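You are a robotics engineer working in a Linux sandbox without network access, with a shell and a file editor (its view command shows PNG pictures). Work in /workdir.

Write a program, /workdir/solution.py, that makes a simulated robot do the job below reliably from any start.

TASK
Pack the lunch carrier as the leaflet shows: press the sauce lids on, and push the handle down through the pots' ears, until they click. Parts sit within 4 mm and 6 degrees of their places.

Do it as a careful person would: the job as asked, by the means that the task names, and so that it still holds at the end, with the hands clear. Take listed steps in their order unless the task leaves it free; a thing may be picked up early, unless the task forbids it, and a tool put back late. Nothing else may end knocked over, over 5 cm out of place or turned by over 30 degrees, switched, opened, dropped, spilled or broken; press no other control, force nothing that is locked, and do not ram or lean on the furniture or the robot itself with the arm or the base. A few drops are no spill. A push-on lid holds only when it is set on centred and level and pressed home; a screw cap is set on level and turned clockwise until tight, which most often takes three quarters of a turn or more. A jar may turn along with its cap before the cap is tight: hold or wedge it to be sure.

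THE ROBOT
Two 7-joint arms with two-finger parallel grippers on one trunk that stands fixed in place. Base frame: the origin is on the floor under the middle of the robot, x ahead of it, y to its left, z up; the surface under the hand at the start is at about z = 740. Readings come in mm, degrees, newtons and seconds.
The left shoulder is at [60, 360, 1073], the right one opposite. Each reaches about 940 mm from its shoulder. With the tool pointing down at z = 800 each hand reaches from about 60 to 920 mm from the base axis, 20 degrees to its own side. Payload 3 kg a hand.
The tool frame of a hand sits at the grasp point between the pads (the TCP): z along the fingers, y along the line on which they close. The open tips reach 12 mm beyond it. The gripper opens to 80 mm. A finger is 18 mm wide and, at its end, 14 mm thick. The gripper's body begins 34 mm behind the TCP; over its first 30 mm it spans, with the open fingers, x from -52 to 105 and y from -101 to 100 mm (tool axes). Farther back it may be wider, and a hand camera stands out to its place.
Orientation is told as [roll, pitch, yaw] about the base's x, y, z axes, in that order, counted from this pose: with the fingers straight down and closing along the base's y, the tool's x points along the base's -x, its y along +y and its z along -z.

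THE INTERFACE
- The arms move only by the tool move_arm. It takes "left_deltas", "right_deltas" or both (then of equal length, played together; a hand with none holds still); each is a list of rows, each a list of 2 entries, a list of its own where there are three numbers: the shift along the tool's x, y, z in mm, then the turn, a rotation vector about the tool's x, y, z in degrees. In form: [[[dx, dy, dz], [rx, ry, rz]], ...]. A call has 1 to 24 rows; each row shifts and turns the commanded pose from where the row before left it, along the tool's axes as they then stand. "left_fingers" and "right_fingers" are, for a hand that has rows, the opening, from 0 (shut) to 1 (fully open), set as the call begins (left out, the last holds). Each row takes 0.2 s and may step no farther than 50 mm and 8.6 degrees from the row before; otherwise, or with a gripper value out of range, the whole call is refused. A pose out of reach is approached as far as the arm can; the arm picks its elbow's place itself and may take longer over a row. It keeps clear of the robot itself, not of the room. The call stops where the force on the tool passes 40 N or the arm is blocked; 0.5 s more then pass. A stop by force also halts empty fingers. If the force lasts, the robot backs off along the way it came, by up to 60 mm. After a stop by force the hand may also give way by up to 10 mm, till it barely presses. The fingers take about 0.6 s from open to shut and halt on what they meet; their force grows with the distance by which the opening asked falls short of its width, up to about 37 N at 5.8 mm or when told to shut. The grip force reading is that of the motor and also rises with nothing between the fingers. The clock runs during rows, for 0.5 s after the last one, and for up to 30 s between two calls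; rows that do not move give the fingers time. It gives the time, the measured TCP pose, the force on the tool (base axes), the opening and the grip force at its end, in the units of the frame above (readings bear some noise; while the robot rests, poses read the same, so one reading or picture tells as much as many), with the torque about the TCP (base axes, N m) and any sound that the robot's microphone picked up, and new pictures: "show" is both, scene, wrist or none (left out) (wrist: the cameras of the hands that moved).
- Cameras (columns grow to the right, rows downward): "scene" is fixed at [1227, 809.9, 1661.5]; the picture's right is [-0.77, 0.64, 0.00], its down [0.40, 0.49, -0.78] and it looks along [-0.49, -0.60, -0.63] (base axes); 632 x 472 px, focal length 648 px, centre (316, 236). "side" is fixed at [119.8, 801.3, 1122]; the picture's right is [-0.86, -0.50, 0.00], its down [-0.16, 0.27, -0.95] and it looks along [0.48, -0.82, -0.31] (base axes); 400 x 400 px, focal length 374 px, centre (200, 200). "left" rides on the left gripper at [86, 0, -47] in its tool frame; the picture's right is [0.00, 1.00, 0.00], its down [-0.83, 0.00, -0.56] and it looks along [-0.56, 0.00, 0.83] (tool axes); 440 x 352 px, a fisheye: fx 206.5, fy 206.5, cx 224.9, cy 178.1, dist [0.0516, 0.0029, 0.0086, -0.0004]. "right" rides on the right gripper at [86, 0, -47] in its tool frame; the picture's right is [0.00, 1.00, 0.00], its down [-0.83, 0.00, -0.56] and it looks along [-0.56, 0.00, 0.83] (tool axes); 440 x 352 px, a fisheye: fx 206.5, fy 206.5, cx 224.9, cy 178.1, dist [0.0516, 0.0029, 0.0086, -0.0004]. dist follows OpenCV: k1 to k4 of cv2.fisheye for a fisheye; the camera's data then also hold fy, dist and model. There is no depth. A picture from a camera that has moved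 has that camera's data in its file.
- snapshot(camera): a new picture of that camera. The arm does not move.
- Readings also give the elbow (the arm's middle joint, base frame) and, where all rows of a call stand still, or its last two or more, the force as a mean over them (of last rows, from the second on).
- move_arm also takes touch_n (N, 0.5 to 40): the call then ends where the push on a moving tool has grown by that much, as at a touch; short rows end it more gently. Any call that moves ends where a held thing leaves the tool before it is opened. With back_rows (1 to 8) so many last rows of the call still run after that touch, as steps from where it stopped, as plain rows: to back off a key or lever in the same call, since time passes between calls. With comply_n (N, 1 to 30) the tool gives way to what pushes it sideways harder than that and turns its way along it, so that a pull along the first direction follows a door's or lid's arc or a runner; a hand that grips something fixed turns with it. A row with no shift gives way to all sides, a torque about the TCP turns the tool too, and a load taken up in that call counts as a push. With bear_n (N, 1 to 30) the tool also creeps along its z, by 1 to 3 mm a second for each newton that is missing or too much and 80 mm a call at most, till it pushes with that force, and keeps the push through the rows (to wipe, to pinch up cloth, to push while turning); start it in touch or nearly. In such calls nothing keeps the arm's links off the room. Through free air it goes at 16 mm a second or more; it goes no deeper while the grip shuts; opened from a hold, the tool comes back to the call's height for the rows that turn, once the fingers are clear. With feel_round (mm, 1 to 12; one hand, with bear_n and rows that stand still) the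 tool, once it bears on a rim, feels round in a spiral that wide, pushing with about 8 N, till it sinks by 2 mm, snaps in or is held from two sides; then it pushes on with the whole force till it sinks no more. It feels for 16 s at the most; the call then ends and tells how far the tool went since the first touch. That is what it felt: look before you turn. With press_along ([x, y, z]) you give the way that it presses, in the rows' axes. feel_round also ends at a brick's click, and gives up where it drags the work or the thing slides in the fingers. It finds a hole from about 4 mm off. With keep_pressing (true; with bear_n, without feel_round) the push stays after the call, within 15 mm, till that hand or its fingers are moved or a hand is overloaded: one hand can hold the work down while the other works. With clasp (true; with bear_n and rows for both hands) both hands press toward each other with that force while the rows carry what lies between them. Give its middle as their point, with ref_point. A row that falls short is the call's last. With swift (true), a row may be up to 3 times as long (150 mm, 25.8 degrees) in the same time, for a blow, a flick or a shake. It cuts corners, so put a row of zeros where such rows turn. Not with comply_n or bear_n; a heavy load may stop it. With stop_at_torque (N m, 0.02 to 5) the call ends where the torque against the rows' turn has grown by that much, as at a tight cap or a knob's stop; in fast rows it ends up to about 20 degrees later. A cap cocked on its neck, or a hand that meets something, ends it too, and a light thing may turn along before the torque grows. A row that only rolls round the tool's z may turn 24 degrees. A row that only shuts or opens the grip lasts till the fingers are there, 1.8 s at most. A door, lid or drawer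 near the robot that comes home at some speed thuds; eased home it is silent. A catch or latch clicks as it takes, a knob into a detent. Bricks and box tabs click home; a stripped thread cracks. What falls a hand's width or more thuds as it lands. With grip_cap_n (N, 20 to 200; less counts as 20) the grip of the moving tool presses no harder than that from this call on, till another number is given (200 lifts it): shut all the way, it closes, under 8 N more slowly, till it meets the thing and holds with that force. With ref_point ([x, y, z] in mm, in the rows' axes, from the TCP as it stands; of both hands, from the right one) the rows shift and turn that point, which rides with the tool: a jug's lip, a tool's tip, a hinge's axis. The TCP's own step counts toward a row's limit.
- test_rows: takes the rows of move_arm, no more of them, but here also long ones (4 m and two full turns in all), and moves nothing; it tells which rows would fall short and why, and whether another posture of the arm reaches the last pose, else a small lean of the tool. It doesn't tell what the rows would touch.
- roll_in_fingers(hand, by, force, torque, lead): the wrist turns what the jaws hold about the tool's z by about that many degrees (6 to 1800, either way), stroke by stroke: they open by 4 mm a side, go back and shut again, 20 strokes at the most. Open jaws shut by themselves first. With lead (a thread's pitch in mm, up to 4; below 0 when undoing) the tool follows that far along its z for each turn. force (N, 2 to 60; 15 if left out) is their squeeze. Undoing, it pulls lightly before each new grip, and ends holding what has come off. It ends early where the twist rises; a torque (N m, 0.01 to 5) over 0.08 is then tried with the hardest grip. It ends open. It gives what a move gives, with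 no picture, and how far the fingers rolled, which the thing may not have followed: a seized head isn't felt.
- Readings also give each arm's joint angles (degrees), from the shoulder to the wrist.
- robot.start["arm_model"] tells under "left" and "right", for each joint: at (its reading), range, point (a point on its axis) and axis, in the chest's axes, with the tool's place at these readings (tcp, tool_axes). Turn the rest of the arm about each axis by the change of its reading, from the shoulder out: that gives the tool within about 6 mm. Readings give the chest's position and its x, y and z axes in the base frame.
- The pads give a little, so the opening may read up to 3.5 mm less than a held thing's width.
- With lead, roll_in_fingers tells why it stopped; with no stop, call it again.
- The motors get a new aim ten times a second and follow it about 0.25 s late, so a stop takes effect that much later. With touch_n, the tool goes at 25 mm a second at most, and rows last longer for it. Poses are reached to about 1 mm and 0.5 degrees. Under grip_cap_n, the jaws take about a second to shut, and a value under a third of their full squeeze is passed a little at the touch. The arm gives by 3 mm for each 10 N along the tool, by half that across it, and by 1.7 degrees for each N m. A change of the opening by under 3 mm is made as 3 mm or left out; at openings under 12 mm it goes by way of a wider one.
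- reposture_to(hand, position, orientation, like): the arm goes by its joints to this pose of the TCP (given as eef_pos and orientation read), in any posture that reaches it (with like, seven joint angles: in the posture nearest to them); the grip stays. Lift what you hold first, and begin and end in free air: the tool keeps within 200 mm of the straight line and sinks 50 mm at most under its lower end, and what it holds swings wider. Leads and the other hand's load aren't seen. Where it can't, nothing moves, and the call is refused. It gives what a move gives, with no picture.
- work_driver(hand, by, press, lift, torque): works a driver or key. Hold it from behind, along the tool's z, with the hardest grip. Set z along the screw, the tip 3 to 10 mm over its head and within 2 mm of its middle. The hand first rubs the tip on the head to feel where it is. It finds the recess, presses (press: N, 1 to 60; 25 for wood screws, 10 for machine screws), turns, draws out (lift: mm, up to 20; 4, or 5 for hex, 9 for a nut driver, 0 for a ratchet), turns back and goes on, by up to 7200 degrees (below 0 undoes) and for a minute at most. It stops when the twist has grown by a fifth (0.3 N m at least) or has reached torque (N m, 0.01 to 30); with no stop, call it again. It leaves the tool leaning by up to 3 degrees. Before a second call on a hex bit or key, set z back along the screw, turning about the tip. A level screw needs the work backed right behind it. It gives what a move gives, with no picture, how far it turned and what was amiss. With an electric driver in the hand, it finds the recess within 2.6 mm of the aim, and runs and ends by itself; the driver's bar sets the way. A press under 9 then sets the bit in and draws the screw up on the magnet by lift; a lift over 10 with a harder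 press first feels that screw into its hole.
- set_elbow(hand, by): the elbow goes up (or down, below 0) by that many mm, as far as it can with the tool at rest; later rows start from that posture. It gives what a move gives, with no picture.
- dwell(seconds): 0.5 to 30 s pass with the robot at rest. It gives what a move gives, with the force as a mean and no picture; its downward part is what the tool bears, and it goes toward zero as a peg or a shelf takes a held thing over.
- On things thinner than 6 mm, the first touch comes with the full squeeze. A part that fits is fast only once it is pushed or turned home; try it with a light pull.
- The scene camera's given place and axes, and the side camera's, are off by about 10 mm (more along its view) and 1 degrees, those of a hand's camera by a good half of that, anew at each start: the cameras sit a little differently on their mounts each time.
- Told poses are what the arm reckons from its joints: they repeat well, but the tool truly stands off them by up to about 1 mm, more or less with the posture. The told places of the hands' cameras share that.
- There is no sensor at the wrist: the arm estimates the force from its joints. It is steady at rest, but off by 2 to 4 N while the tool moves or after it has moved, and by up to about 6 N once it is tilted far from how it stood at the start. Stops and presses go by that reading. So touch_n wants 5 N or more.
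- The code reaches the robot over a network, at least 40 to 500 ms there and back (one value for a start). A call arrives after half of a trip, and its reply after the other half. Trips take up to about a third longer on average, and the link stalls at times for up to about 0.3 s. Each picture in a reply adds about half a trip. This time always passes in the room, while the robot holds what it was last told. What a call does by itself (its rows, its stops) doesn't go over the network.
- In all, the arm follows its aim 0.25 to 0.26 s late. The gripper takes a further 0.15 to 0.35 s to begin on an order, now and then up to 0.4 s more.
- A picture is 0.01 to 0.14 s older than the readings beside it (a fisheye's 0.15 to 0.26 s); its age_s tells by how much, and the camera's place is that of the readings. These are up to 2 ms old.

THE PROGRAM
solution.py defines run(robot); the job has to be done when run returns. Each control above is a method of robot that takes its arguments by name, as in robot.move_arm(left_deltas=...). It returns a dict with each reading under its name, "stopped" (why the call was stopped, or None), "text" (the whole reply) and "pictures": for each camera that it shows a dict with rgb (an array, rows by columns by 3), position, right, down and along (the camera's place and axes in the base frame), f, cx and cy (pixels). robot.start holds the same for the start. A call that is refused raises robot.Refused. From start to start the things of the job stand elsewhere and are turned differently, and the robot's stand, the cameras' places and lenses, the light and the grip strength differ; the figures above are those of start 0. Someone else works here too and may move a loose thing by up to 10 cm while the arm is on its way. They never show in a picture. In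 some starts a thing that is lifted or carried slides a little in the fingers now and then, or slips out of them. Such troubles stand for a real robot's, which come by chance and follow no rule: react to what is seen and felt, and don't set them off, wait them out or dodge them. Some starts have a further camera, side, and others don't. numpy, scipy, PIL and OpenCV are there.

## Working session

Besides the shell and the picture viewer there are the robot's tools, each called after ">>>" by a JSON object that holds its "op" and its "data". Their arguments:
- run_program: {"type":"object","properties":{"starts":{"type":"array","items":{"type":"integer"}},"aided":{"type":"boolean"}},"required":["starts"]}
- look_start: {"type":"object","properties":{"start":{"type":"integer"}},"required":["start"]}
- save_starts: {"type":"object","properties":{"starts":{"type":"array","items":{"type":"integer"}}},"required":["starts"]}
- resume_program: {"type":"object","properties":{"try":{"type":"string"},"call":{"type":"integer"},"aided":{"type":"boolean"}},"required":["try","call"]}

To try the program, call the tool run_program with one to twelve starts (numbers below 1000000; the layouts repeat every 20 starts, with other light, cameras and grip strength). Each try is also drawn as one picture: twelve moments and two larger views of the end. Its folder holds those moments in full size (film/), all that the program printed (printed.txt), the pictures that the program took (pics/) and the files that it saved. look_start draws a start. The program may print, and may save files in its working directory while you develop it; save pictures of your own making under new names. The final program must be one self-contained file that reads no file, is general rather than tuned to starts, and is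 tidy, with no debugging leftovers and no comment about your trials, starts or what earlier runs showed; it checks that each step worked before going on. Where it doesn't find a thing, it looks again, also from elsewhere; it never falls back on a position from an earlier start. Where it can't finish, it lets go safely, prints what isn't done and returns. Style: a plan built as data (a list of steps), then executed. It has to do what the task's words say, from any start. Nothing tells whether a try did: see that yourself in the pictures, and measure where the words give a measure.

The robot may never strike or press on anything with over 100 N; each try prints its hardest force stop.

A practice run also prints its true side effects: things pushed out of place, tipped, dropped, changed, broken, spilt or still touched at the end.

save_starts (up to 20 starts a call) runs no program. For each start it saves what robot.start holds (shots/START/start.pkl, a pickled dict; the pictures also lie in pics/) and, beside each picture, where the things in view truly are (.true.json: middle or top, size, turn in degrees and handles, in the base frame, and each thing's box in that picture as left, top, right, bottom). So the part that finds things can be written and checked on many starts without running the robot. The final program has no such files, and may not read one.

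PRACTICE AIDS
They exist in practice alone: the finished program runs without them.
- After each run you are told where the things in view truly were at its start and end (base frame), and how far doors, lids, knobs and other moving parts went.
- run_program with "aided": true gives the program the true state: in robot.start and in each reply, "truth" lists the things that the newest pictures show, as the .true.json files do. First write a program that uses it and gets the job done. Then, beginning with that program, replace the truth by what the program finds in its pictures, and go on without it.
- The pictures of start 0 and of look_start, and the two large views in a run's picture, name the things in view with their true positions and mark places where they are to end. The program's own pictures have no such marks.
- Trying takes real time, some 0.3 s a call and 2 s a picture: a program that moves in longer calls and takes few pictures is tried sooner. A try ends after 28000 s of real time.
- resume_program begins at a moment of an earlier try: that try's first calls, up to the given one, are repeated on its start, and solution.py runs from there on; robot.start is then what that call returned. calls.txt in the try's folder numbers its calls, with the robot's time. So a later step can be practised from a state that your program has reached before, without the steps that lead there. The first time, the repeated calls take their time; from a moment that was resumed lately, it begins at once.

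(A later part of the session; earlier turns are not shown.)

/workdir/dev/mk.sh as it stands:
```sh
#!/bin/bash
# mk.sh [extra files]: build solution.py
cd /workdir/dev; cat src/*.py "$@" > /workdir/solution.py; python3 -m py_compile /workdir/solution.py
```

```bash
cd /workdir/dev; cat src/50_hand.py; cat devlog.py
```

```text
# ---------------------------------------------------------------- arms

class Mishap(Exception):
    """Something did not go as planned."""


def gripper(gap):
    """Points on the outside of the fingers and the hand's body, in the tool's frame."""
    points = []
    for z in (12, 3, -5, -10, -15, -21, -30):
        wide, thick = np.interp(-z, (5, 21), (9, 10.5)), np.interp(-z, (5, 21), (14, 26.5))
        steps = np.linspace(0, 1, 5 if z == 12 else 3)
        points += [((2 * x - 1) * wide, side * (gap / 2 + y * thick), z)
                   for x, y, side in itertools.product(steps, steps, (1, -1))]
    for z, count in ((-32, 11), (-65, 5), (-120, 5)):
        points += itertools.product(np.linspace(-52, 35, count // 2 + 1), np.linspace(-100, 100, count), [z])
        points += itertools.product((58, 82, 105), (-25, 0, 25), [z])
    return vec(*points)


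def crowding(points, blocks):
    """For each set of points: 0 in free air, more near the blocks, infinite where they touch."""
    low, high = points.min((0, 1)), points.max((0, 1))
    cost = np.zeros(len(points))
    for block in blocks:
        if block.distance((low + high) / 2) < length(high - low) / 2 + 15:
            room = block.distance(points).min(-1)
            cost += np.where(room > 0.2, 30 * np.exp(-np.abs(room) / 3), np.inf)
    return cost


class Link:
    """The robot, with its latest reply and whether a click has been heard."""

    def __init__(self, robot):
        self.robot, self.reply, self.clicked = robot, robot.start, False

    def move_arm(self, **arguments):
        try:
            self.reply = self.robot.move_arm(**arguments)
        except self.robot.Refused as refusal:
            raise Mishap(f"a move was refused: {refusal}") from refusal
        self.clicked |= any(sound in str(self.reply.get("heard")) for sound in ("snap", "click"))
        return self.reply["stopped"]


class Hand:
    """One arm with its gripper and camera, moved by absolute poses."""

    STILL = [[0.0, 0.0, 0.0], [0.0, 0.0, 0.0]]

    def __init__(self, link, name):
        self.link, self.name = link, name
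        self.side = 1 if name == "left" else -1
        self.shoulder = vec(*link.reply["chest position"]) + (60, 360 * self.side, 0)
        self.parking = Pose((480, 520 * self.side, 1040), attitude())
        self.lens = Lens()
        self.aim = self.pose                 # the commanded pose, from which the next rows count
        self.load, self.held = None, None    # the thing in the fingers and its pose in the tool's frame
        self.view = None                     # the latest one

    def reading(self, key):
        return self.link.reply[f"{self.name}_{key}"]

    @property
    def pose(self):
        return Pose(self.reading("eef_pos"), attitude(*self.reading("orientation")[::-1]))

    @property
    def gap(self):
        return self.reading("finger_gap")

    def holds(self, kind):
        return abs(self.gap - kind.width) < min(0.6 * kind.width, 6) and self.reading("grasp_force") > 8

    def points(self, gap=None):
        """Points on the gripper and its load, in the tool's frame."""
        load = [block.points for block in self.load.kind.blocks_at(self.held)] if self.load else []
        return np.concatenate([gripper(max(self.gap, gap or 0)), *load])

    def lean_and_twist(self, pose):
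        """The tool's lean from straight down, its yaw, and how far that is from the wrist's middle."""
        lean = swing(-UP, pose.axis)
        middle = bearing(pose.place - self.shoulder) - 45 * self.side
        twist = wrap(bearing(-(lean.T @ pose.axes)[:, 0]) - middle)
        return turn_of(lean), middle + twist, twist

    def strain(self, pose):
        """How awkward a pose is for the arm; infinite if it is out of reach."""
        flange = pose.place - 207 * pose.axis - self.shoulder
        stretch = length(flange - 88 * unit(flange - (flange @ pose.axis) * pose.axis))
        lean, _, twist = self.lean_and_twist(pose)
        if not (290 < stretch < 705 and abs(twist) < 150 and length(lean) < 62):
            return np.inf
        return 8 * (stretch / 700) ** 8 + (360 / stretch) ** 16 + 6 * (twist / 150) ** 4 + length(lean) / 8

    def effort(self, pose):
        """How hard it is to get to a pose from where the hand is."""
        spin = self.lean_and_twist(pose)[1] - self.lean_and_twist(self.pose)[1]
        return self.strain(pose) + apart(pose.place, self.pose.place) / 10 + abs(spin) / 10

    def between(self, start, end, shares):
        """Poses on the way from one pose to another, turning the way that the wrist can."""
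        (lean0, yaw0, _), (lean1, yaw1, _) = self.lean_and_twist(start), self.lean_and_twist(end)
        return [Pose(start.place + s * (end.place - start.place),
                     turn(lean0 + s * (lean1 - lean0)) @ attitude(yaw0 + s * (yaw1 - yaw0))) for s in shares]

    def rows(self, start, end, step):
        """Rows of at most `step` mm from one pose to another, easing in and out."""
        (lean0, yaw0, _), (lean1, yaw1, _) = self.lean_and_twist(start), self.lean_and_twist(end)
        spin = length(lean1 - lean0) + abs(yaw1 - yaw0)
        count = int(max(length(end.place - start.place) / step, spin / min(8.2, step / 2))) + 1
        shares = np.cumsum([0.3, 0.7] + [1] * (count - 1) + [0.7, 0.3] if count > 2 else [1] * count)
        poses = [start] + self.between(start, end, shares / shares[-1])
        changes = [before.inverse @ after for before, after in zip(poses, poses[1:])]
        return [[change.place.tolist(), turn_of(change.axes).tolist()] for change in changes]

    def move(self, *path, step=40.0, gap=None, rest=0, **options):
        """Goes through the poses of `path`; gives why it was stopped, or None."""
        path, stopped = [self.aim, *path], None
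        rows = [row for start, end in zip(path, path[1:]) for row in self.rows(start, end, step)] + [self.STILL] * rest
        if gap is not None:
            options[f"{self.name}_fingers"] = float(np.clip(gap / 80, 0, 1))
        while rows and not stopped:
            stopped = self.link.move_arm(**{f"{self.name}_deltas": rows[:24]}, **options)
            rows = rows[24:]
        off = path[-1].inverse @ self.pose
        strayed = stopped or length(off.place) > 2.5 or length(turn_of(off.axes)) > 1.5
        self.aim = path[-1].nudged(np.append(off.place, turn_of(off.axes)) * (1 if strayed else 0.15))
        return stopped

    def go(self, *path, **options):
        """A move through free air, which has to arrive."""
        stopped = self.move(*path, **options)
        if stopped or length(self.pose.place - path[-1].place) > 15:
            raise Mishap(f"the {self.name} hand did not arrive: {stopped or 'out of reach'}")

    def feel(self, pose, force=7, step=5.0):
        """Goes slowly toward a pose till it touches something; gives how far short it ends."""
        way = unit(pose.place - self.aim.place)
        self.move(pose, step=step, touch_n=force)
        return (pose.place - self.pose.place) @ way

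    def fingers(self, gap, **options):
        self.move(gap=gap, rest=5, **options)

    def drift(self, force):
        """How far the tool gives way from its shoulder when it bears down with this force."""
        return 0.075 * force * unit((self.aim.place - self.shoulder) * (1, 1, 0))

    def press(self):
        """Bears down lightly, firmly and lightly again, holding the tool against its drift."""
        self.move(rest=5, bear_n=6)
        self.move(self.aim.shifted(-self.drift(24)), rest=6, bear_n=24)
        self.move(self.aim.shifted(self.drift(18)), rest=3, bear_n=6)

    def backed(self, distance, pose=None):
        return (pose or self.aim) @ Pose((0, 0, -distance))

    def look(self):
        self.move(rest=1, show="wrist")
        self.view = View(self.link.reply["pictures"][self.name], self.pose, self.gap, self.lens)
        return self.view

    def grasp(self, thing, held):
        """Shuts the fingers on a thing that has this pose in the tool's frame."""
        self.fingers(0, grip_cap_n=thing.kind.squeeze)
        if not self.holds(thing.kind):
            raise Mishap(f"the fingers missed the {thing.kind.name}")
        self.load, self.held = thing, held

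    def check_hold(self, view):
        """Finds how far the load has slid down in the fingers; gives what the view shows past it."""
        kind = self.load.kind
        if not self.holds(kind):
            raise Mishap(f"the {kind.name} has slipped")
        slides = []
        for z in (0, -6):
            pose, agreed = fit(kind.outline, self.held @ Pose(z * UP), [view.at(Pose())], (0.7, 0.7, 6, 0, 0, 0))
            slides.append((agreed + z / 60, (self.held.inverse @ pose).place[2]))
        agreed, slide = max(slides)
        if agreed > SURE - 0.1 and slide < -2:
            self.held = self.held @ Pose(slide * UP)
        return view.behind(kind.blocks_at(self.pose @ self.held))


import pickle as _pk, time as _time
_LOG=open('log.txt','w')
def log(*a):
    np.set_printoptions(precision=1,suppress=True,linewidth=200)
    print(*a,file=_LOG,flush=True)
class _Rec:
    def __init__(s,robot):
        s.robot=robot; s.start=robot.start; s.Refused=robot.Refused; s.n=0; s.f=open('replies.pkl','wb'); s.dump('start',{},s.start)
    def dump(s,name,kw,r):
        q=dict(r)
        if q.get('pictures'): q['pictures']={c:{k:v for k,v in p.items() if k!='rgb'} for c,p in q['pictures'].items()}
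        _pk.dump((s.n,name,kw,q),s.f); s.f.flush()
    def __getattr__(s,name):
        def f(**o):
            s.n+=1
            try: r=getattr(s.robot,name)(**o)
            except s.Refused as e:
                log(f'   #{s.n} REFUSED',name,e); raise
            s.dump(name,o,r)
            extra=[l[:150] for l in r['text'].split('\n') if not l.startswith(('t:','chest','left_','right_')) and 'allow a turn' not in l]
            h='left' if 'left_deltas' in o or o.get('hand')=='left' else 'right'
            if h+'_eef_pos' in r and name!='snapshot':
                log(f"   #{s.n} {h[0]} t{r['t']:.0f} n{len(o.get(h+'_deltas',[]))}",'' if name=='move_arm' else name,{k.replace(h+'_',''):(round(v,2) if isinstance(v,float) else v) for k,v in o.items() if 'deltas' not in k} or '',r[h+'_eef_pos'],r[h+'_orientation'],'F',r[h+'_force'],'g',r[h+'_finger_gap'],r[h+'_grasp_force'],*(['J',np.round(r[h+'_joint angles']).astype(int)] if abs(r[h+'_orientation'][0])+abs(r[h+'_orientation'][1])>33 else []),*extra)
            else: log(f'   #{s.n}',name,*extra)
            return r
        return f
_run=run
def run(robot):
    t=_time.process_time()
    try: _run(_Rec(robot))
    finally: log('cpu',round(_time.process_time()-t,1))


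def _p(x):
    if isinstance(x,Pose):
        if x.axis[2]<-.3: a=Rotation.from_matrix(x.axes@FINGERS_DOWN).as_euler('xyz',degrees=True); return f'{np.round(x.place,1)}rpy{np.round(a)}'
        return f'{np.round(x.place,1)}y{x.yaw:.1f}t{x.tilt:.1f}'
    if isinstance(x,Thing): return x.kind.name+_p(x.pose)
    if isinstance(x,Route): return f'{x.hand.name} cost {x.cost:.0f} {_p(x.thing)} pick {_p(x.start@x.grip)} put {_p(x.end@x.grip)}'
    return str(x)
_TR={}
def _truth(link,kind,pose):
    nm={'blue pot':'blue','yellow pot':'yellow','green pot':'green','red lid':'red','potato':'potato','corn slice':'corn','sauce cup':'chilli','sauce lid':'cup lid'}.get(kind.name,'handle')
    c=pose@(UP*{'potato':16.4,'corn slice':13,'sauce cup':14,'sauce lid':4.5,'red lid':15.5}.get(kind.name,25))
    T=[t for t in link.reply.get('truth') or [] if nm in t['name']]
    if not T: return ''
    t=min(T,key=lambda t:length(vec(*t['centre'])-c))
    return f" | true-est {np.round(vec(*t['centre'])-c,1)} tilt {t['tilt']}"+(f" yaw {wrap(t['yaw']-pose.yaw,180):.1f}" if kind.wall else '')
def _wrap(cls,name,before=None,after=None):
    f=getattr(cls,name)
    def g(s,*a,**k):
        m=before(s,*a,**k) if before else None
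        if isinstance(m,str): log(m)
        r=f(s,*a,**k)
        if after: log(after(s,m,r,*a,**k))
        return r
    setattr(cls,name,g)
def _hold(s,m,r,view):
    k=s.load.kind; a=fit(k.outline,s.held,[view.at(Pose())],(.7,.7,3,0,0,0))[1]
    return f'HOLD {k.name} slide {(m.inverse@s.held).place[2]:.1f} agree {a:.2f} used {s.held is not m}'+_truth(s.link,k,s.pose@s.held)
def _check(s,m,r,t,h,p):
    g=h.pose@p; e=g.inverse@t.kind.aligned(t.pose,g); v=min(s.hands,key=lambda q:apart(q.pose.place,t.pose.place)).view
    a=fit(t.kind.outline+list(t.kind.crown),t.pose,[v],(.1,.1,0,0,0,0),(2,))[1]
    return f'CHECK {t.kind.name} err {_p(e)} agree {a:.2f} shift {np.round(s.hands[0].lens.shift[:2],1)}'+_truth(s.link,t.kind,t.pose)
_wrap(Job,'take',lambda s,r:'TAG take '+_p(r),lambda s,m,res,r:f'TOOK {res} {_p(r.thing)}'+_truth(s.link,r.thing.kind,r.thing.pose))
_wrap(Job,'set_on',lambda s,r,h,p:'TAG set '+r.thing.kind.name)
_wrap(Job,'set_aside',lambda s,h,e:'TAG aside '+_p(e))
_wrap(Hand,'check_hold',lambda s,v:s.held,_hold)
_wrap(Job,'nudge',lambda s,r:'TAG nudge '+_p(r),lambda *a:'NUDGED')
_wrap(Job,'lower',None,lambda s,m,r,h,e,*d:f'LOWER short {r:.1f} end {_p(e)} is {_p(h.pose@h.held)}')
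_wrap(Job,'work_down',lambda s,*a:s.link.robot.n,lambda s,m,r,h,e,d:f'THREAD True calls {s.link.robot.n-m} is {_p(h.pose@h.held)}')
_wrap(Job,'inspect',lambda s,t,*g:'TAG inspect '+t.kind.name,_check)
_wrap(Job,'survey',lambda s,k,*a:'TAG survey '+k.name,lambda s,m,r,k,*a:'SCENE '+' '.join(_p(t) for t in s.scene.things if not t.done))
_wrap(Job,'begin',lambda s:'TAG begin',lambda s,m,r:'SCENE '+' '.join(_p(t) for t in s.scene.things)+f' seats {[np.round(h.lens.seat,1) for h in s.hands]}')
_wrap(Hand,'press',lambda s:'TAG press',lambda s,m,r:f'PRESS {s.link.clicked} z {s.pose.place[2]:.1f}')
_wrap(Scene,'follow_carrier',lambda s,v,**k:s.top.pose,lambda s,m,r,v,**k:f'FOLLOW {r} {_p(s.top)} moved {np.round(s.top.pose.place-m.place,1)[:2]} {s.top.pose.yaw-m.yaw:.1f} agree {fit(s.top.kind.outline,s.top.pose,clearest(v,s.top.pose.place),(.1,.1,0,0,0,0),(2,))[1]:.2f}'+_truth(_JOB[0].link,s.top.kind,s.top.pose))
_pt=potato_top
def potato_top(pose,views):
    r=_pt(pose,views); log(f'TOP tilt {angle_between(r,UP):.0f} toward {bearing(r):.0f}'+_truth(_JOB[0].link,POTATO,pose)); return r
_wrap(Job,'rolling_route',None,lambda s,m,r,t:f'ROLL {angle_between(t.top,UP):.0f} -> {angle_between(r.end.axes@t.top,UP):.0f} '+_p(r))
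_JOB=[]
_wrap(Job,'__init__',lambda s,r:_JOB.append(s))
def _limit(s,*a):
    if s.link.reply['t']>1500: raise Unfinished('dev time limit')
_wrap(Job,'pack_one',_limit); _wrap(Job,'survey',_limit)
_print=print
def print(*a,**k):
    if 'file' not in k: _print('PRINT',*a,file=_LOG,flush=True)
    _print(*a,**k)


def _save(s,*a):
    st=dict(lens=[(h.lens.seat,h.lens.gain) for h in s.hands],shift=s.hands[0].lens.shift,things=[(t.kind.name,t.pose.place,t.pose.axes,t.packed,t.done) for t in s.scene.things],
            blocks=[(b.top.place,b.top.axes) for b in (s.scene.board,s.scene.leaflet)])
    _pk.dump(st,open(f'state_{s.link.robot.n}.pkl','wb')); return f'STATE {s.link.robot.n}'
_wrap(Job,'pack_one',_save)
def _resume(path):
    def begin(s):
        st=_pk.load(open(path,'rb')); K={k.name:k for k in KINDS}
        for h,(a,b) in zip(s.hands,st['lens']): h.lens.seat,h.lens.gain,h.lens.shift=a,b,st.get('shift',np.zeros(3)).copy()
        s.scene=Scene(Pose(),Pose())
        s.scene.board.top,s.scene.leaflet.top=(Pose(*b) for b in st['blocks'])
        s.scene.things=[Thing(K[n],Pose(p,a),*k) for n,p,a,*k in st['things']]
    Job.begin=begin
```

```bash
cd /workdir/dev; sed -n 1,270p src/60_job.py
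```

```text
# ---------------------------------------------------------------- the job

class Unfinished(Exception):
    """The job can't go on."""


@dataclass
class Step:
    """One picture of the leaflet: parts of one kind go to places that count from their holder."""

    words: str
    kind: Kind
    holder: Kind
    places: list
    finish: object          # what is done with a part once it is set on
    clicks: bool = False


@dataclass
class Route:
    """How one hand takes a thing and where it sets it down."""

    cost: float
    hand: Hand
    thing: Thing
    grip: Pose
    start: Pose
    end: Pose
    drop: float


# Each round of looks: the tool's x, its height, its pitch, and the y of each look for each hand.
ROUNDS = [(620, 1010, 15, {"right": (-140, -360, -580), "left": (-20, 180, 380)}),
          (540, 1000, 0, {"right": (-60, -240, -420, -600), "left": (60, 240, 420)}),
          (720, 1000, -5, {"right": (-140, -320, -500, -680), "left": (60, 240, 420)})]
# The sides from which a camera looks at the pots to find its seat: yaw, pitch, roll and distance.
SIDES = [(60, 0, 0, 250), (0, 25, 0, 230), (0, 0, -25, 250), (0, -15, 0, 270), (-70, 0, 0, 250), (-140, 0, 0, 250)]
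# The sideways steps by which the way down is sought for a part that stands on an edge.
ASIDES = [step * heading(way) for step in (2.2, 4) for way in (0, 180, 90, 270)]
# The cost from which a route leaves the fingers too little room, so that a way in two legs is sought.
HARD = 70
EYE, GAZE = vec(86, 0, -47), unit(vec(-0.56, 0, 0.83))


class Job:
    def __init__(self, robot):
        self.link = Link(robot)
        self.hands = [Hand(self.link, "right"), Hand(self.link, "left")]
        self.scene = None
        self.rolls_left = 10    # after so many turnings the potatoes are packed as they lie

    # ---- getting about

    def clear_of_all(self, hand, poses, gap=None):
        points = np.array([pose @ hand.points(gap) for pose in poses])
        return not self.scene or crowding(points, self.scene.blocks(hand.load)).max() < 0.3

    def travel(self, hand, end, gap=None):
        """Moves a hand to a pose, rising on the way no more than it must; the other hand parks first."""
        for other in self.hands:
            if other is not hand and end is not hand.parking and apart(other.pose.place, other.parking.place) > 30:
                self.travel(other, other.parking)
        start = hand.pose
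        for z in np.arange(min(start.place[2], end.place[2]), 1200, 15):
            up, over = (pose.at_height(max(z, pose.place[2])) for pose in (start, end))
            if self.clear_of_all(hand, hand.between(up, over, np.linspace(0, 1, 16)), gap):
                break
        hand.go(*[pose for pose, low in ((up, start), (over, end)) if pose.place[2] > low.place[2]], end, gap=gap)

    def look_from(self, hand, pose, gap=None):
        self.travel(hand, pose, gap)
        return hand.look()

    def look_down(self, place):
        """A view from straight over a place in the carrier, by the hand that gets there most easily."""
        eye = vec(*place[:2], self.scene.top.pose.place[2] + 200)
        poses = [Pose(eye - axes @ EYE, axes) for axes in (attitude(yaw, 18) for yaw in range(0, 360, 15))]
        return self.look_from(*min(itertools.product(self.hands, poses), key=lambda choice: Hand.effort(*choice)))

    # ---- finding things

    def look_round(self, hand, x, z, pitch, ys):
        return [self.look_from(hand, Pose((x, y, z), attitude(0, pitch)), 80) for y in ys[hand.name]]

    def study_camera(self, hand):
        """Finds the seat and colour balance of a hand's camera; gives the views that it took."""
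        for looks in ROUNDS:
            views = self.look_round(hand, *looks)
            hand.lens.balance(views)
            pots = rough_pots(views)
            if not pots:
                continue
            middle = np.mean([pose.place for pose in pots], 0) + 48 * UP
            for yaw, pitch, roll, distance in SIDES:
                axes = attitude(yaw * hand.side, pitch, roll * hand.side)
                hand.move(Pose(middle - axes @ (EYE + distance * GAZE), axes))
                views.append(hand.look())
            if calibrate(hand.lens, views):
                return views
        raise Unfinished(f"the {hand.name} hand's camera can't make out the pots")

    def begin(self):
        chart = Chart([view for hand in self.hands for view in self.study_camera(hand)])
        board = next(chart.spots(BOARD_PATCH), None)
        beyond = (spot for spot in chart.spots(LEAFLET_PATCH, TABLE) if board and spot.place[0] > board.place[0])
        leaflet = next(beyond, None)
        if not leaflet:
            raise Unfinished("the board or the leaflet is not to be seen")
        self.scene = Scene(board, leaflet)
        self.scene.notice(chart)
        if not self.scene.all(BLUE_POT):
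            self.survey(BLUE_POT)
        self.scene.all(BLUE_POT)[0].packed = self.scene.all(BLUE_POT)[0].done = True

    def survey(self, wanted, least_rounds=1):
        """Looks over the table and the carrier anew, from ever other places, till all parts of a kind are found."""
        scene, views = self.scene, []
        for rounds, looks in enumerate(ROUNDS, 1):
            scene.things = [t for t in scene.things if t.done or not t.packed]
            views += [view for hand in self.hands for view in self.look_round(hand, *looks)]
            if wanted in CONTENTS:
                scene.follow_carrier(views)
            seen, above = scene.notice(Chart(views)), []
            scene.things = [t for t in scene.things if t.packed or t in seen or t.kind is not wanted]
            missing = wanted.count - len(scene.all(wanted))
            if missing and wanted is not BLUE_POT:
                above = [self.look_down(scene.top.pose @ vec(x, 0, 0)) for x in (45, -45)]
                scene.things += itertools.islice(scene.strays(wanted, above), missing)
            found = wanted is BLUE_POT or scene.follow_carrier(views + above)
            if found and len(scene.all(wanted)) == wanted.count and rounds >= least_rounds:
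                return
        if all(thing.done for thing in scene.all(wanted)):
            raise Unfinished(f"a {wanted.name} is missing")
        if not found:
            raise Unfinished("the carrier is not to be seen")

    # ---- choosing how to move a thing

    def costs(self, thing, tools, gap):
        """For each hand: how hard it is to hold a thing with each of these tool poses."""
        points = gripper(gap)
        crowded = crowding(np.array([tool @ points for tool in tools]), self.scene.blocks(thing))
        return {hand: crowded + [cost < np.inf and hand.strain(tool) for cost, tool in zip(crowded, tools)]
                for hand in self.hands}

    def options(self, thing, pose, gap, grip):
        """For each hand: the cost of the best turning of a part at a pose, and that turning."""
        poses = thing.kind.turnings(pose)
        costs = self.costs(thing, [pose @ grip for pose in poses], gap)
        return {hand: (costs[hand].min(), poses[costs[hand].argmin()]) for hand in self.hands}

    def route(self, things, goal, drop, higher=0.0):
        """The easiest way to bring one of the things to a goal with one grip; its cost is infinite if there is none."""
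        routes = []
        for grip in (grip.shifted(higher * UP) for grip in things[0].kind.grips):
            puts = self.options(things[0], goal.shifted(drop * UP), things[0].kind.width + 5, grip)
            for thing in things:
                for hand, (cost, start) in self.options(thing, thing.pose, thing.opening, grip).items():
                    cost += puts[hand][0] + apart(hand.pose.place, start.place) / 100
                    routes.append(Route(cost, hand, thing, grip, start, puts[hand][1].shifted(-drop * UP), drop))
        return min(routes, key=lambda route: route.cost)

    def relay(self, things, goal, limit):
        """A route to a free place from where one of the things gets to its goal, both for less than `limit`."""
        for thing in things:
            places = sorted(self.scene.free_places(thing), key=lambda pose: max(
                apart(pose.place, hand.shoulder) for hand in self.hands))
            for place in places[:60:4]:
                route = self.route([thing], place, 0)
                if route.cost < limit and self.route([Thing(thing.kind, place)], goal, thing.kind.drop).cost < limit:
                    return route
        return None

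    def rolling_route(self, potato):
        """A route to a roomy place that brings a potato's top as far up as one grip can."""
        start, routes = Pose(potato.pose.place), []
        axes = np.array([grip.axes for grip in ROLLING_GRIPS])
        tilts = np.degrees(np.arccos(np.clip(potato.top @ axes @ axes[:, 2].T, -1, 1)))
        picks = self.costs(potato, [start @ grip for grip in ROLLING_GRIPS], potato.opening)
        places = self.scene.free_places(potato)
        for place in places[::len(places) // 24 + 1]:
            puts = self.costs(potato, [place @ grip for grip in ROLLING_GRIPS], potato.kind.width + 5)
            for hand in self.hands:
                cramped = np.minimum(puts[hand], 40).mean()
                costs = tilts + picks[hand][:, None] + puts[hand] + cramped
                pick, put = (ROLLING_GRIPS[k] for k in np.unravel_index(costs.argmin(), costs.shape))
                routes.append(Route(costs.min(), hand, potato, pick, start, place @ put @ pick.inverse, 0))
        return min(routes, key=lambda route: route.cost)

    # ---- taking and setting down

    def close_in(self, route):
        """Looks twice on the way down to a thing; gives the tool's pose to grip it, or None if it has moved."""
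        hand, thing, kind = route.hand, route.thing, route.thing.kind
        views = [self.look_from(hand, (route.start @ route.grip).shifted(130 * UP), thing.opening)]
        self.scene.notice(Chart(views, thing.pose.place, (140, 140)), clarity=0.65)
        start = kind.aligned(thing.pose, route.start)
        if apart(start.place, route.start.place) > 12:
            return None
        if measure(kind, start, views, kind.play)[1] < SURE:
            raise Mishap(f"the {kind.name} is not where it was seen")
        views.append(self.look_from(hand, hand.backed(40, start @ route.grip)))
        free, agreed = measure(kind, start, views, kind.play)
        spot = upright(start @ (kind.patch.height * UP), bearing(start.axis))
        resting, agreed_resting = self.scene.examine(kind, spot, views)
        if max(agreed, agreed_resting) < SURE:
            raise Mishap(f"the {kind.name} can't be made out from near")
        thing.pose = kind.aligned(free if agreed > agreed_resting + 0.15 else resting, start)
        if kind is POTATO:
            expected, thing.top = thing.top, potato_top(thing.pose, views)
            if angle_between(expected, thing.top) > 15:
                return None
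        tool = thing.pose @ route.grip
        return tool if crowding(np.array([tool @ gripper(hand.gap)]), self.scene.blocks(thing))[0] < np.inf else None

    def reach_in(self, route):
        """Goes to just over a thing that has been measured in the carrier; gives the tool's pose to grip it."""
        tool = route.start @ route.grip
        self.travel(route.hand, route.hand.backed(45, tool), route.thing.opening)
        return tool

    def seize(self, route, tool):
        hand, thing = route.hand, route.thing
        if hand.move(hand.backed(20, tool), step=10, touch_n=10) or hand.feel(tool) > 2.5:
            raise Mishap(f"the fingers met something on their way to the {thing.kind.name}")
        held = hand.pose.inverse @ thing.kind.aligned(thing.pose, route.start)
        hand.grasp(thing, held.shifted((0, route.grip.inverse.place[1] - held.place[1], 0)))

    def take(self, route):
        """Grips a thing and lifts it; False if the route has to be planned anew."""
        tool = self.reach_in(route) if route.thing.packed else self.close_in(route)
        if tool:
            self.seize(route, tool)
            route.hand.go(route.hand.aim.shifted(25 * UP), step=12)
        return bool(tool)

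    def lookout(self, hand, tool, holder):
        """A pose near `tool`, pointing down, from which the camera sees the carrier past the load."""
        view = hand.view.at(Pose()).behind(hand.load.kind.blocks_at(hand.held))
        lean, yaw, _ = hand.lean_and_twist(tool)
        base = tool if length(lean) < 30 else Pose(tool.place, attitude(yaw))
        outlines = [thing.pose @ thing.kind.outline[0].corners.mean(1) for thing in (self.scene.top, holder)]
        ways = heading(np.arange(0, 360, 45))
        shifts = [z * UP + out * way for z in (60, 100, 150) for out in (0, 50, 100, 150) for way in ways]

        def cost(shift):
            there = view.at(base.shifted(shift))
            unseen = sum(max(0.2, 1 - there.sees(points).mean()) for points in outlines)
            clarity = min(there.clarity(outlines[0]).min(), 0.7)
            return 100 * unseen - 10 * clarity + length(shift) / 15 + hand.strain(there.hand_pose)

        poses = (base.shifted(shift) for shift in sorted(shifts, key=cost))
        return next((pose for pose in poses if self.clear_of_all(hand, [pose])), base.shifted(200 * UP))

    def lower(self, hand, end, drop=0.0):
        """Brings the load down to a pose, or by `drop` over it; gives how far short it stays."""
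        tool = (end @ hand.held.inverse).shifted(-hand.drift(0 if drop else 7))
        above = tool.shifted((20 + drop + 110 * (hand.load.kind is HANDLE and end.tilt < 45)) * UP)
        self.travel(hand, above.shifted(25 * UP))
        hand.go(above, step=15)
        return hand.feel(tool.shifted((drop or -2) * UP), step=4) - (0 if drop else 2)

    def work_down(self, hand, end, drop):
        """Lowers the load, feeling sideways for the way where it stands on an edge."""
        tool, least, offset = end.shifted(drop * UP) @ hand.held.inverse, np.inf, np.zeros(3)
        short = self.lower(hand, end, drop)
        while short > hand.load.kind.slack:
            if short < least - 10:
```

```bash
cd /workdir/dev; sed -n 271,540p src/60_job.py
```

```text
                least, offsets = short, [offset + end.axes @ aside for aside in ASIDES]
            if not offsets:
                raise Mishap(f"the {hand.load.kind.name} does not go down to its place")
            offset, lifted = offsets.pop(0), hand.aim.shifted(4 * UP)
            hand.go(lifted, tool.shifted(offset).at_height(lifted.place[2]), step=4)
            short = hand.feel(tool.shifted(offset), step=4)

    def let_go(self, hand, end):
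        """Opens the fingers and draws back; the load sinks straight down to the height of `end`."""
        thing, hand.load = hand.load, None
        thing.pose = Pose(hand.pose @ hand.held.place, end.axes).at_height(end.place[2])
        hand.fingers(thing.kind.width + (5 if thing.kind.width > 10 else 11))
        hand.go(hand.backed(45), step=15)

    def set_aside(self, hand, end):
        self.lower(hand, end)
        hand.load.packed = False
        self.let_go(hand, end)

    def put_back(self, hand):
        """Sets the load down on the nearest free place."""
        thing, grip = hand.load, hand.held.inverse
        places = sorted(self.scene.free_places(thing), key=lambda pose: apart(pose.place, thing.pose.place))
        ends = (self.options(thing, place, hand.gap + 11, grip)[hand] for place in places)
        self.set_aside(hand, next((end for cost, end in ends if cost < np.inf), thing.pose))

    def roll(self, thing):
        """Turns a rolled potato toward its flat underside and leaves it on the board; tells if there was a way."""
        route = thing.rolled and self.rolls_left and self.rolling_route(thing)
        if not route or route.cost == np.inf:
            return False
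        self.rolls_left -= 1
        if self.take(route):
            self.set_aside(route.hand, route.end)
            thing.pose, thing.top = Pose((thing.pose @ CORE).place - CORE.place), route.end.axes @ thing.top
        return True

    def set_on(self, route, holder, place):
        """Sets the load on its place, as measured just before."""
        hand, kind, end = route.hand, route.thing.kind, route.end
        for _ in range(3):
            before, views = self.scene.top.pose, []
            lookout = self.lookout(hand, end @ hand.held.inverse, holder)
            for pose in (lookout, lookout.shifted(70 * UP)):
                views.append(hand.check_hold(self.look_from(hand, pose)))
                self.scene.shift_carrier(before @ self.scene.top.pose.inverse)
                found = self.scene.follow_carrier(views, turning=len(views) > 1)
                if found and apart(self.scene.top.pose.place, before.place) < 3:
                    break
            if not found:
                raise Mishap("the carrier is not where it was seen")
            if holder.kind is CUP:
                pose, agreed = fit(CUP.outline, holder.pose, views, (1, 1, 0, 0, 0, 0))
                holder.pose = pose if agreed > SURE else holder.pose
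            end = kind.aligned(holder.pose @ place, self.scene.top.pose @ before.inverse @ end)
            if apart(self.scene.top.pose.place, before.place) < 15:
                break
        self.work_down(hand, end, route.drop)
        self.let_go(hand, end)
        route.thing.packed = True

    # ---- checking and pressing

    def align_cameras(self, error):
        """Takes up a part of the gap between where a hand left a thing and where it is then seen."""
        change = -0.3 * np.clip(error, -1.5, 1.5) * (1, 1, 0)
        for hand in self.hands:
            hand.lens.shift += change
        self.scene.shift_carrier(Pose(change))

    def inspect(self, thing, holder, place):
        """Measures a packed thing from straight above; gives by how many mm and degrees it is off its place."""
        kind, view = thing.kind, self.look_down(thing.pose.place)
        if thing is not self.scene.top:
            self.scene.follow_carrier([view])
        left_at = thing.pose
        thing.pose, agreed = fit(kind.outline + list(kind.crown), left_at, [view], (4, 4, 0, 0, 0, 0))
        if agreed < SURE:
            raise Mishap(f"the {kind.name} is not where it was set")
        if kind.wall:
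            thing.pose = fit_yaw(kind.ridges, thing.pose, [view], 10)
        if kind is POTATO:
            thing.top = potato_top(thing.pose, [view])
        self.align_cameras(thing.pose.place - left_at.place)
        goal = holder.pose @ place
        error = goal.inverse @ kind.aligned(thing.pose, goal)
        return length(error.place), abs(error.yaw)

    def nudge(self, route):
        """Grips a thing that lies amiss in the carrier and moves it to its place; a short way it barely lifts it."""
        hand = route.hand
        if length(route.end.place - route.start.place) < 10:
            self.seize(route, self.reach_in(route))
            tool = route.thing.kind.aligned(route.end, route.start) @ hand.held.inverse
            hand.go(hand.aim.shifted(3 * UP), tool.shifted(3 * UP), step=4)
            hand.feel(tool)
        else:
            self.take(route)
            self.lower(hand, route.end, route.drop)
        self.let_go(hand, route.end)

    def settle(self, thing, holder, place, tolerance=4.0):
        """Sees that a packed thing sits well within its tolerance, and nudges it if not."""
        kind = thing.kind
        for nudges_left in (2, 1, 0):
            off, turned = self.inspect(thing, holder, place)
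            if self.roll(thing):
                return
            if not nudges_left or (off < kind.near and turned < 2.5):
                break
            shallow = max(kind.drop - 3.5, 0)
            routes = (self.route([thing], holder.pose @ place, kind.drop - higher, higher) for higher in (0, shallow))
            route = next((route for route in routes if route.cost < np.inf), None)
            if not route:
                break
            self.nudge(route)
        if off > tolerance or turned > 6:
            raise Mishap(f"the {kind.name} sits {off:.0f} mm and {turned:.0f} degrees off its place")

    def over(self, thing, grip, gap):
        """Brings the hand that gets there most easily to just over a grip on a packed thing."""
        options = self.options(thing, thing.pose, gap, grip)
        hand = min(self.hands, key=lambda hand: options[hand][0] + apart(hand.pose.place, thing.pose.place) / 20)
        tool = options[hand][1] @ grip
        self.travel(hand, hand.backed(45, tool), gap)
        hand.go(hand.backed(8, tool), step=15)
        return hand, tool

    def press_lid(self, lid, cup, place):
        """Presses a lid with shut fingers; one that is perched on the rim is rubbed round till it drops on."""
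        if not self.link.clicked:
            self.settle(lid, cup, place, tolerance=9)
        hand, _ = self.over(lid, Pose(20 * UP, attitude()), 0)
        hand.press()
        for circle in (2, 3.5):
            if not self.link.clicked:
                middle = Pose(cup.pose.place, hand.aim.axes).at_height(hand.aim.place[2])
                lap = [middle.shifted(circle * way) for way in heading(np.arange(0, 361, 30))]
                hand.move(*lap, middle, step=4, bear_n=8)
                hand.press()
        lid.pose = cup.pose @ place if self.link.clicked else lid.pose
        hand.go(hand.backed(50), step=15)

    def press_handle(self, handle, pot, place):
        """Takes the handle by its bar, which centres it, and presses; where it doesn't catch, again a little aside."""
        handle.pose = pot.pose @ place
        hand, tool = self.over(handle, Pose(3 * UP, attitude()), 40)
        hand.feel(tool)
        hand.fingers(0, grip_cap_n=200)
        if hand.gap < 8:
            raise Mishap("the fingers missed the handle's bar")
        hand.press()
        for aside in ASIDES:
            if not self.link.clicked:
                hand.move(hand.aim.shifted(6 * UP), tool.shifted(pot.pose.axes @ aside + 6 * UP), step=4)
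                hand.press()
        hand.fingers(40)
        hand.go(hand.backed(60), step=15)

    # ---- the steps

    def vacancies(self, step):
        filled = [thing.pose.place for thing in self.scene.all(step.kind) if thing.done]
        return [(holder, place) for holder in self.scene.all(step.holder) for place in step.places
                if all(apart(holder.pose @ place.place, there) > 15 for there in filled)]

    def bring(self, things, holder, place):
        """Brings one of the loose things to a place or, where that is hard, to where it is easier."""
        route = self.route(things, holder.pose @ place, things[0].kind.drop)
        if self.roll(route.thing):
            return
        relay = route.cost > HARD and self.relay(things, holder.pose @ place, 0.7 * route.cost)
        if relay:
            if self.take(relay):
                self.set_aside(relay.hand, relay.end)
        elif route.cost == np.inf:
            raise Mishap(f"no hand can get at a {route.thing.kind.name}")
        elif self.take(route):
            if route.thing.pose.tilt > route.thing.kind.askew:
                self.put_back(route.hand)
            else:
                self.set_on(route, holder, place)

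    def pack_one(self, step):
        """Gets one more part into its place; one that is in the carrier already comes first."""
        things, vacancies = [thing for thing in self.scene.all(step.kind) if not thing.done], self.vacancies(step)
        if not things:
            raise Mishap(f"no loose {step.kind.name} is known")
        if not any(thing.packed for thing in things):
            self.bring(things, *vacancies[0])
        for thing in [thing for thing in things if thing.packed][:1]:
            step.finish(self, thing, *min(vacancies, key=lambda v: apart(v[0].pose @ v[1].place, thing.pose.place)))
            if step.clicks and not self.link.clicked:
                raise Mishap(f"the {step.kind.name} did not click")
            thing.done, self.link.clicked = thing.packed, False

    def free_hands(self):
        """Sets down what a hand still holds and draws both hands back."""
        for hand in self.hands:
            if hand.load and hand.holds(hand.load.kind):
                hand.go(hand.aim.shifted(30 * UP), step=12)
                self.put_back(hand)
            hand.load = None
            if hand.pose.place[2] < 970:
                hand.fingers(hand.gap + 6)
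                hand.move(hand.backed(45), step=15)

    def carry_out(self, step):
        """Packs all parts of a step; the more mishaps in a row, the more thoroughly it looks round before going on."""
        mishaps, tries_left = [], 4 * step.kind.count + 8
        while self.vacancies(step):
            if not tries_left:
                raise Unfinished(mishaps[-1] if mishaps else "it does not stay in its place")
            tries_left -= 1
            try:
                if mishaps:
                    self.free_hands()
                    self.survey(step.kind, len(mishaps))
                self.pack_one(step)
                mishaps = []
            except Mishap as mishap:
                mishaps.append(mishap)
                print(f"{step.words}: {mishap}")

    def finish(self):
        try:
            self.free_hands()
            for hand in self.hands:
                self.travel(hand, hand.parking)
        except Mishap as mishap:
            print(f"The hands could not be cleared: {mishap}")


QUARTERS = [Pose((x, y, 4.5)) for x in (27, -27) for y in (27, -27)]
HALVES = [Pose((x, 0, 4.5)) for x in (30, -30)]
PLAN = [
    Step("a potato into each quarter of the blue pot", POTATO, BLUE_POT, QUARTERS, Job.settle),
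    Step("the yellow pot onto the blue one", YELLOW_POT, BLUE_POT, [Pose(STOREY * UP)], Job.settle),
    Step("a corn slice into each quarter of the yellow pot", CORN, YELLOW_POT, QUARTERS, Job.settle),
    Step("the green pot onto the yellow one", GREEN_POT, BLUE_POT, [Pose(2 * STOREY * UP)], Job.settle),
    Step("a sauce cup into each ring of the green pot", CUP, GREEN_POT, HALVES, Job.settle),
    Step("a lid pressed onto each sauce cup", SAUCE_LID, CUP, [Pose(25 * UP)], Job.press_lid, clicks=True),
    Step("the red lid onto the green pot", RED_LID, BLUE_POT, [Pose(3 * STOREY * UP)], Job.settle),
    Step("the handle pushed through the ears", HANDLE, BLUE_POT, [Pose(196.4 * UP)], Job.press_handle, clicks=True),
]


def run(robot):
    job, left = Job(robot), list(PLAN)
    try:
        job.begin()
        while left:
            job.carry_out(left[0])
            left.pop(0)
    except (Mishap, Unfinished) as reason:
        print(f"Not done: {'; '.join(step.words for step in left)}. Reason: {reason}.")
    else:
        print("The lunch carrier is packed.")
    job.finish()
```

```bash
cd /workdir/dev; ./mk.sh devlog.py
```

```text
(no output)
```

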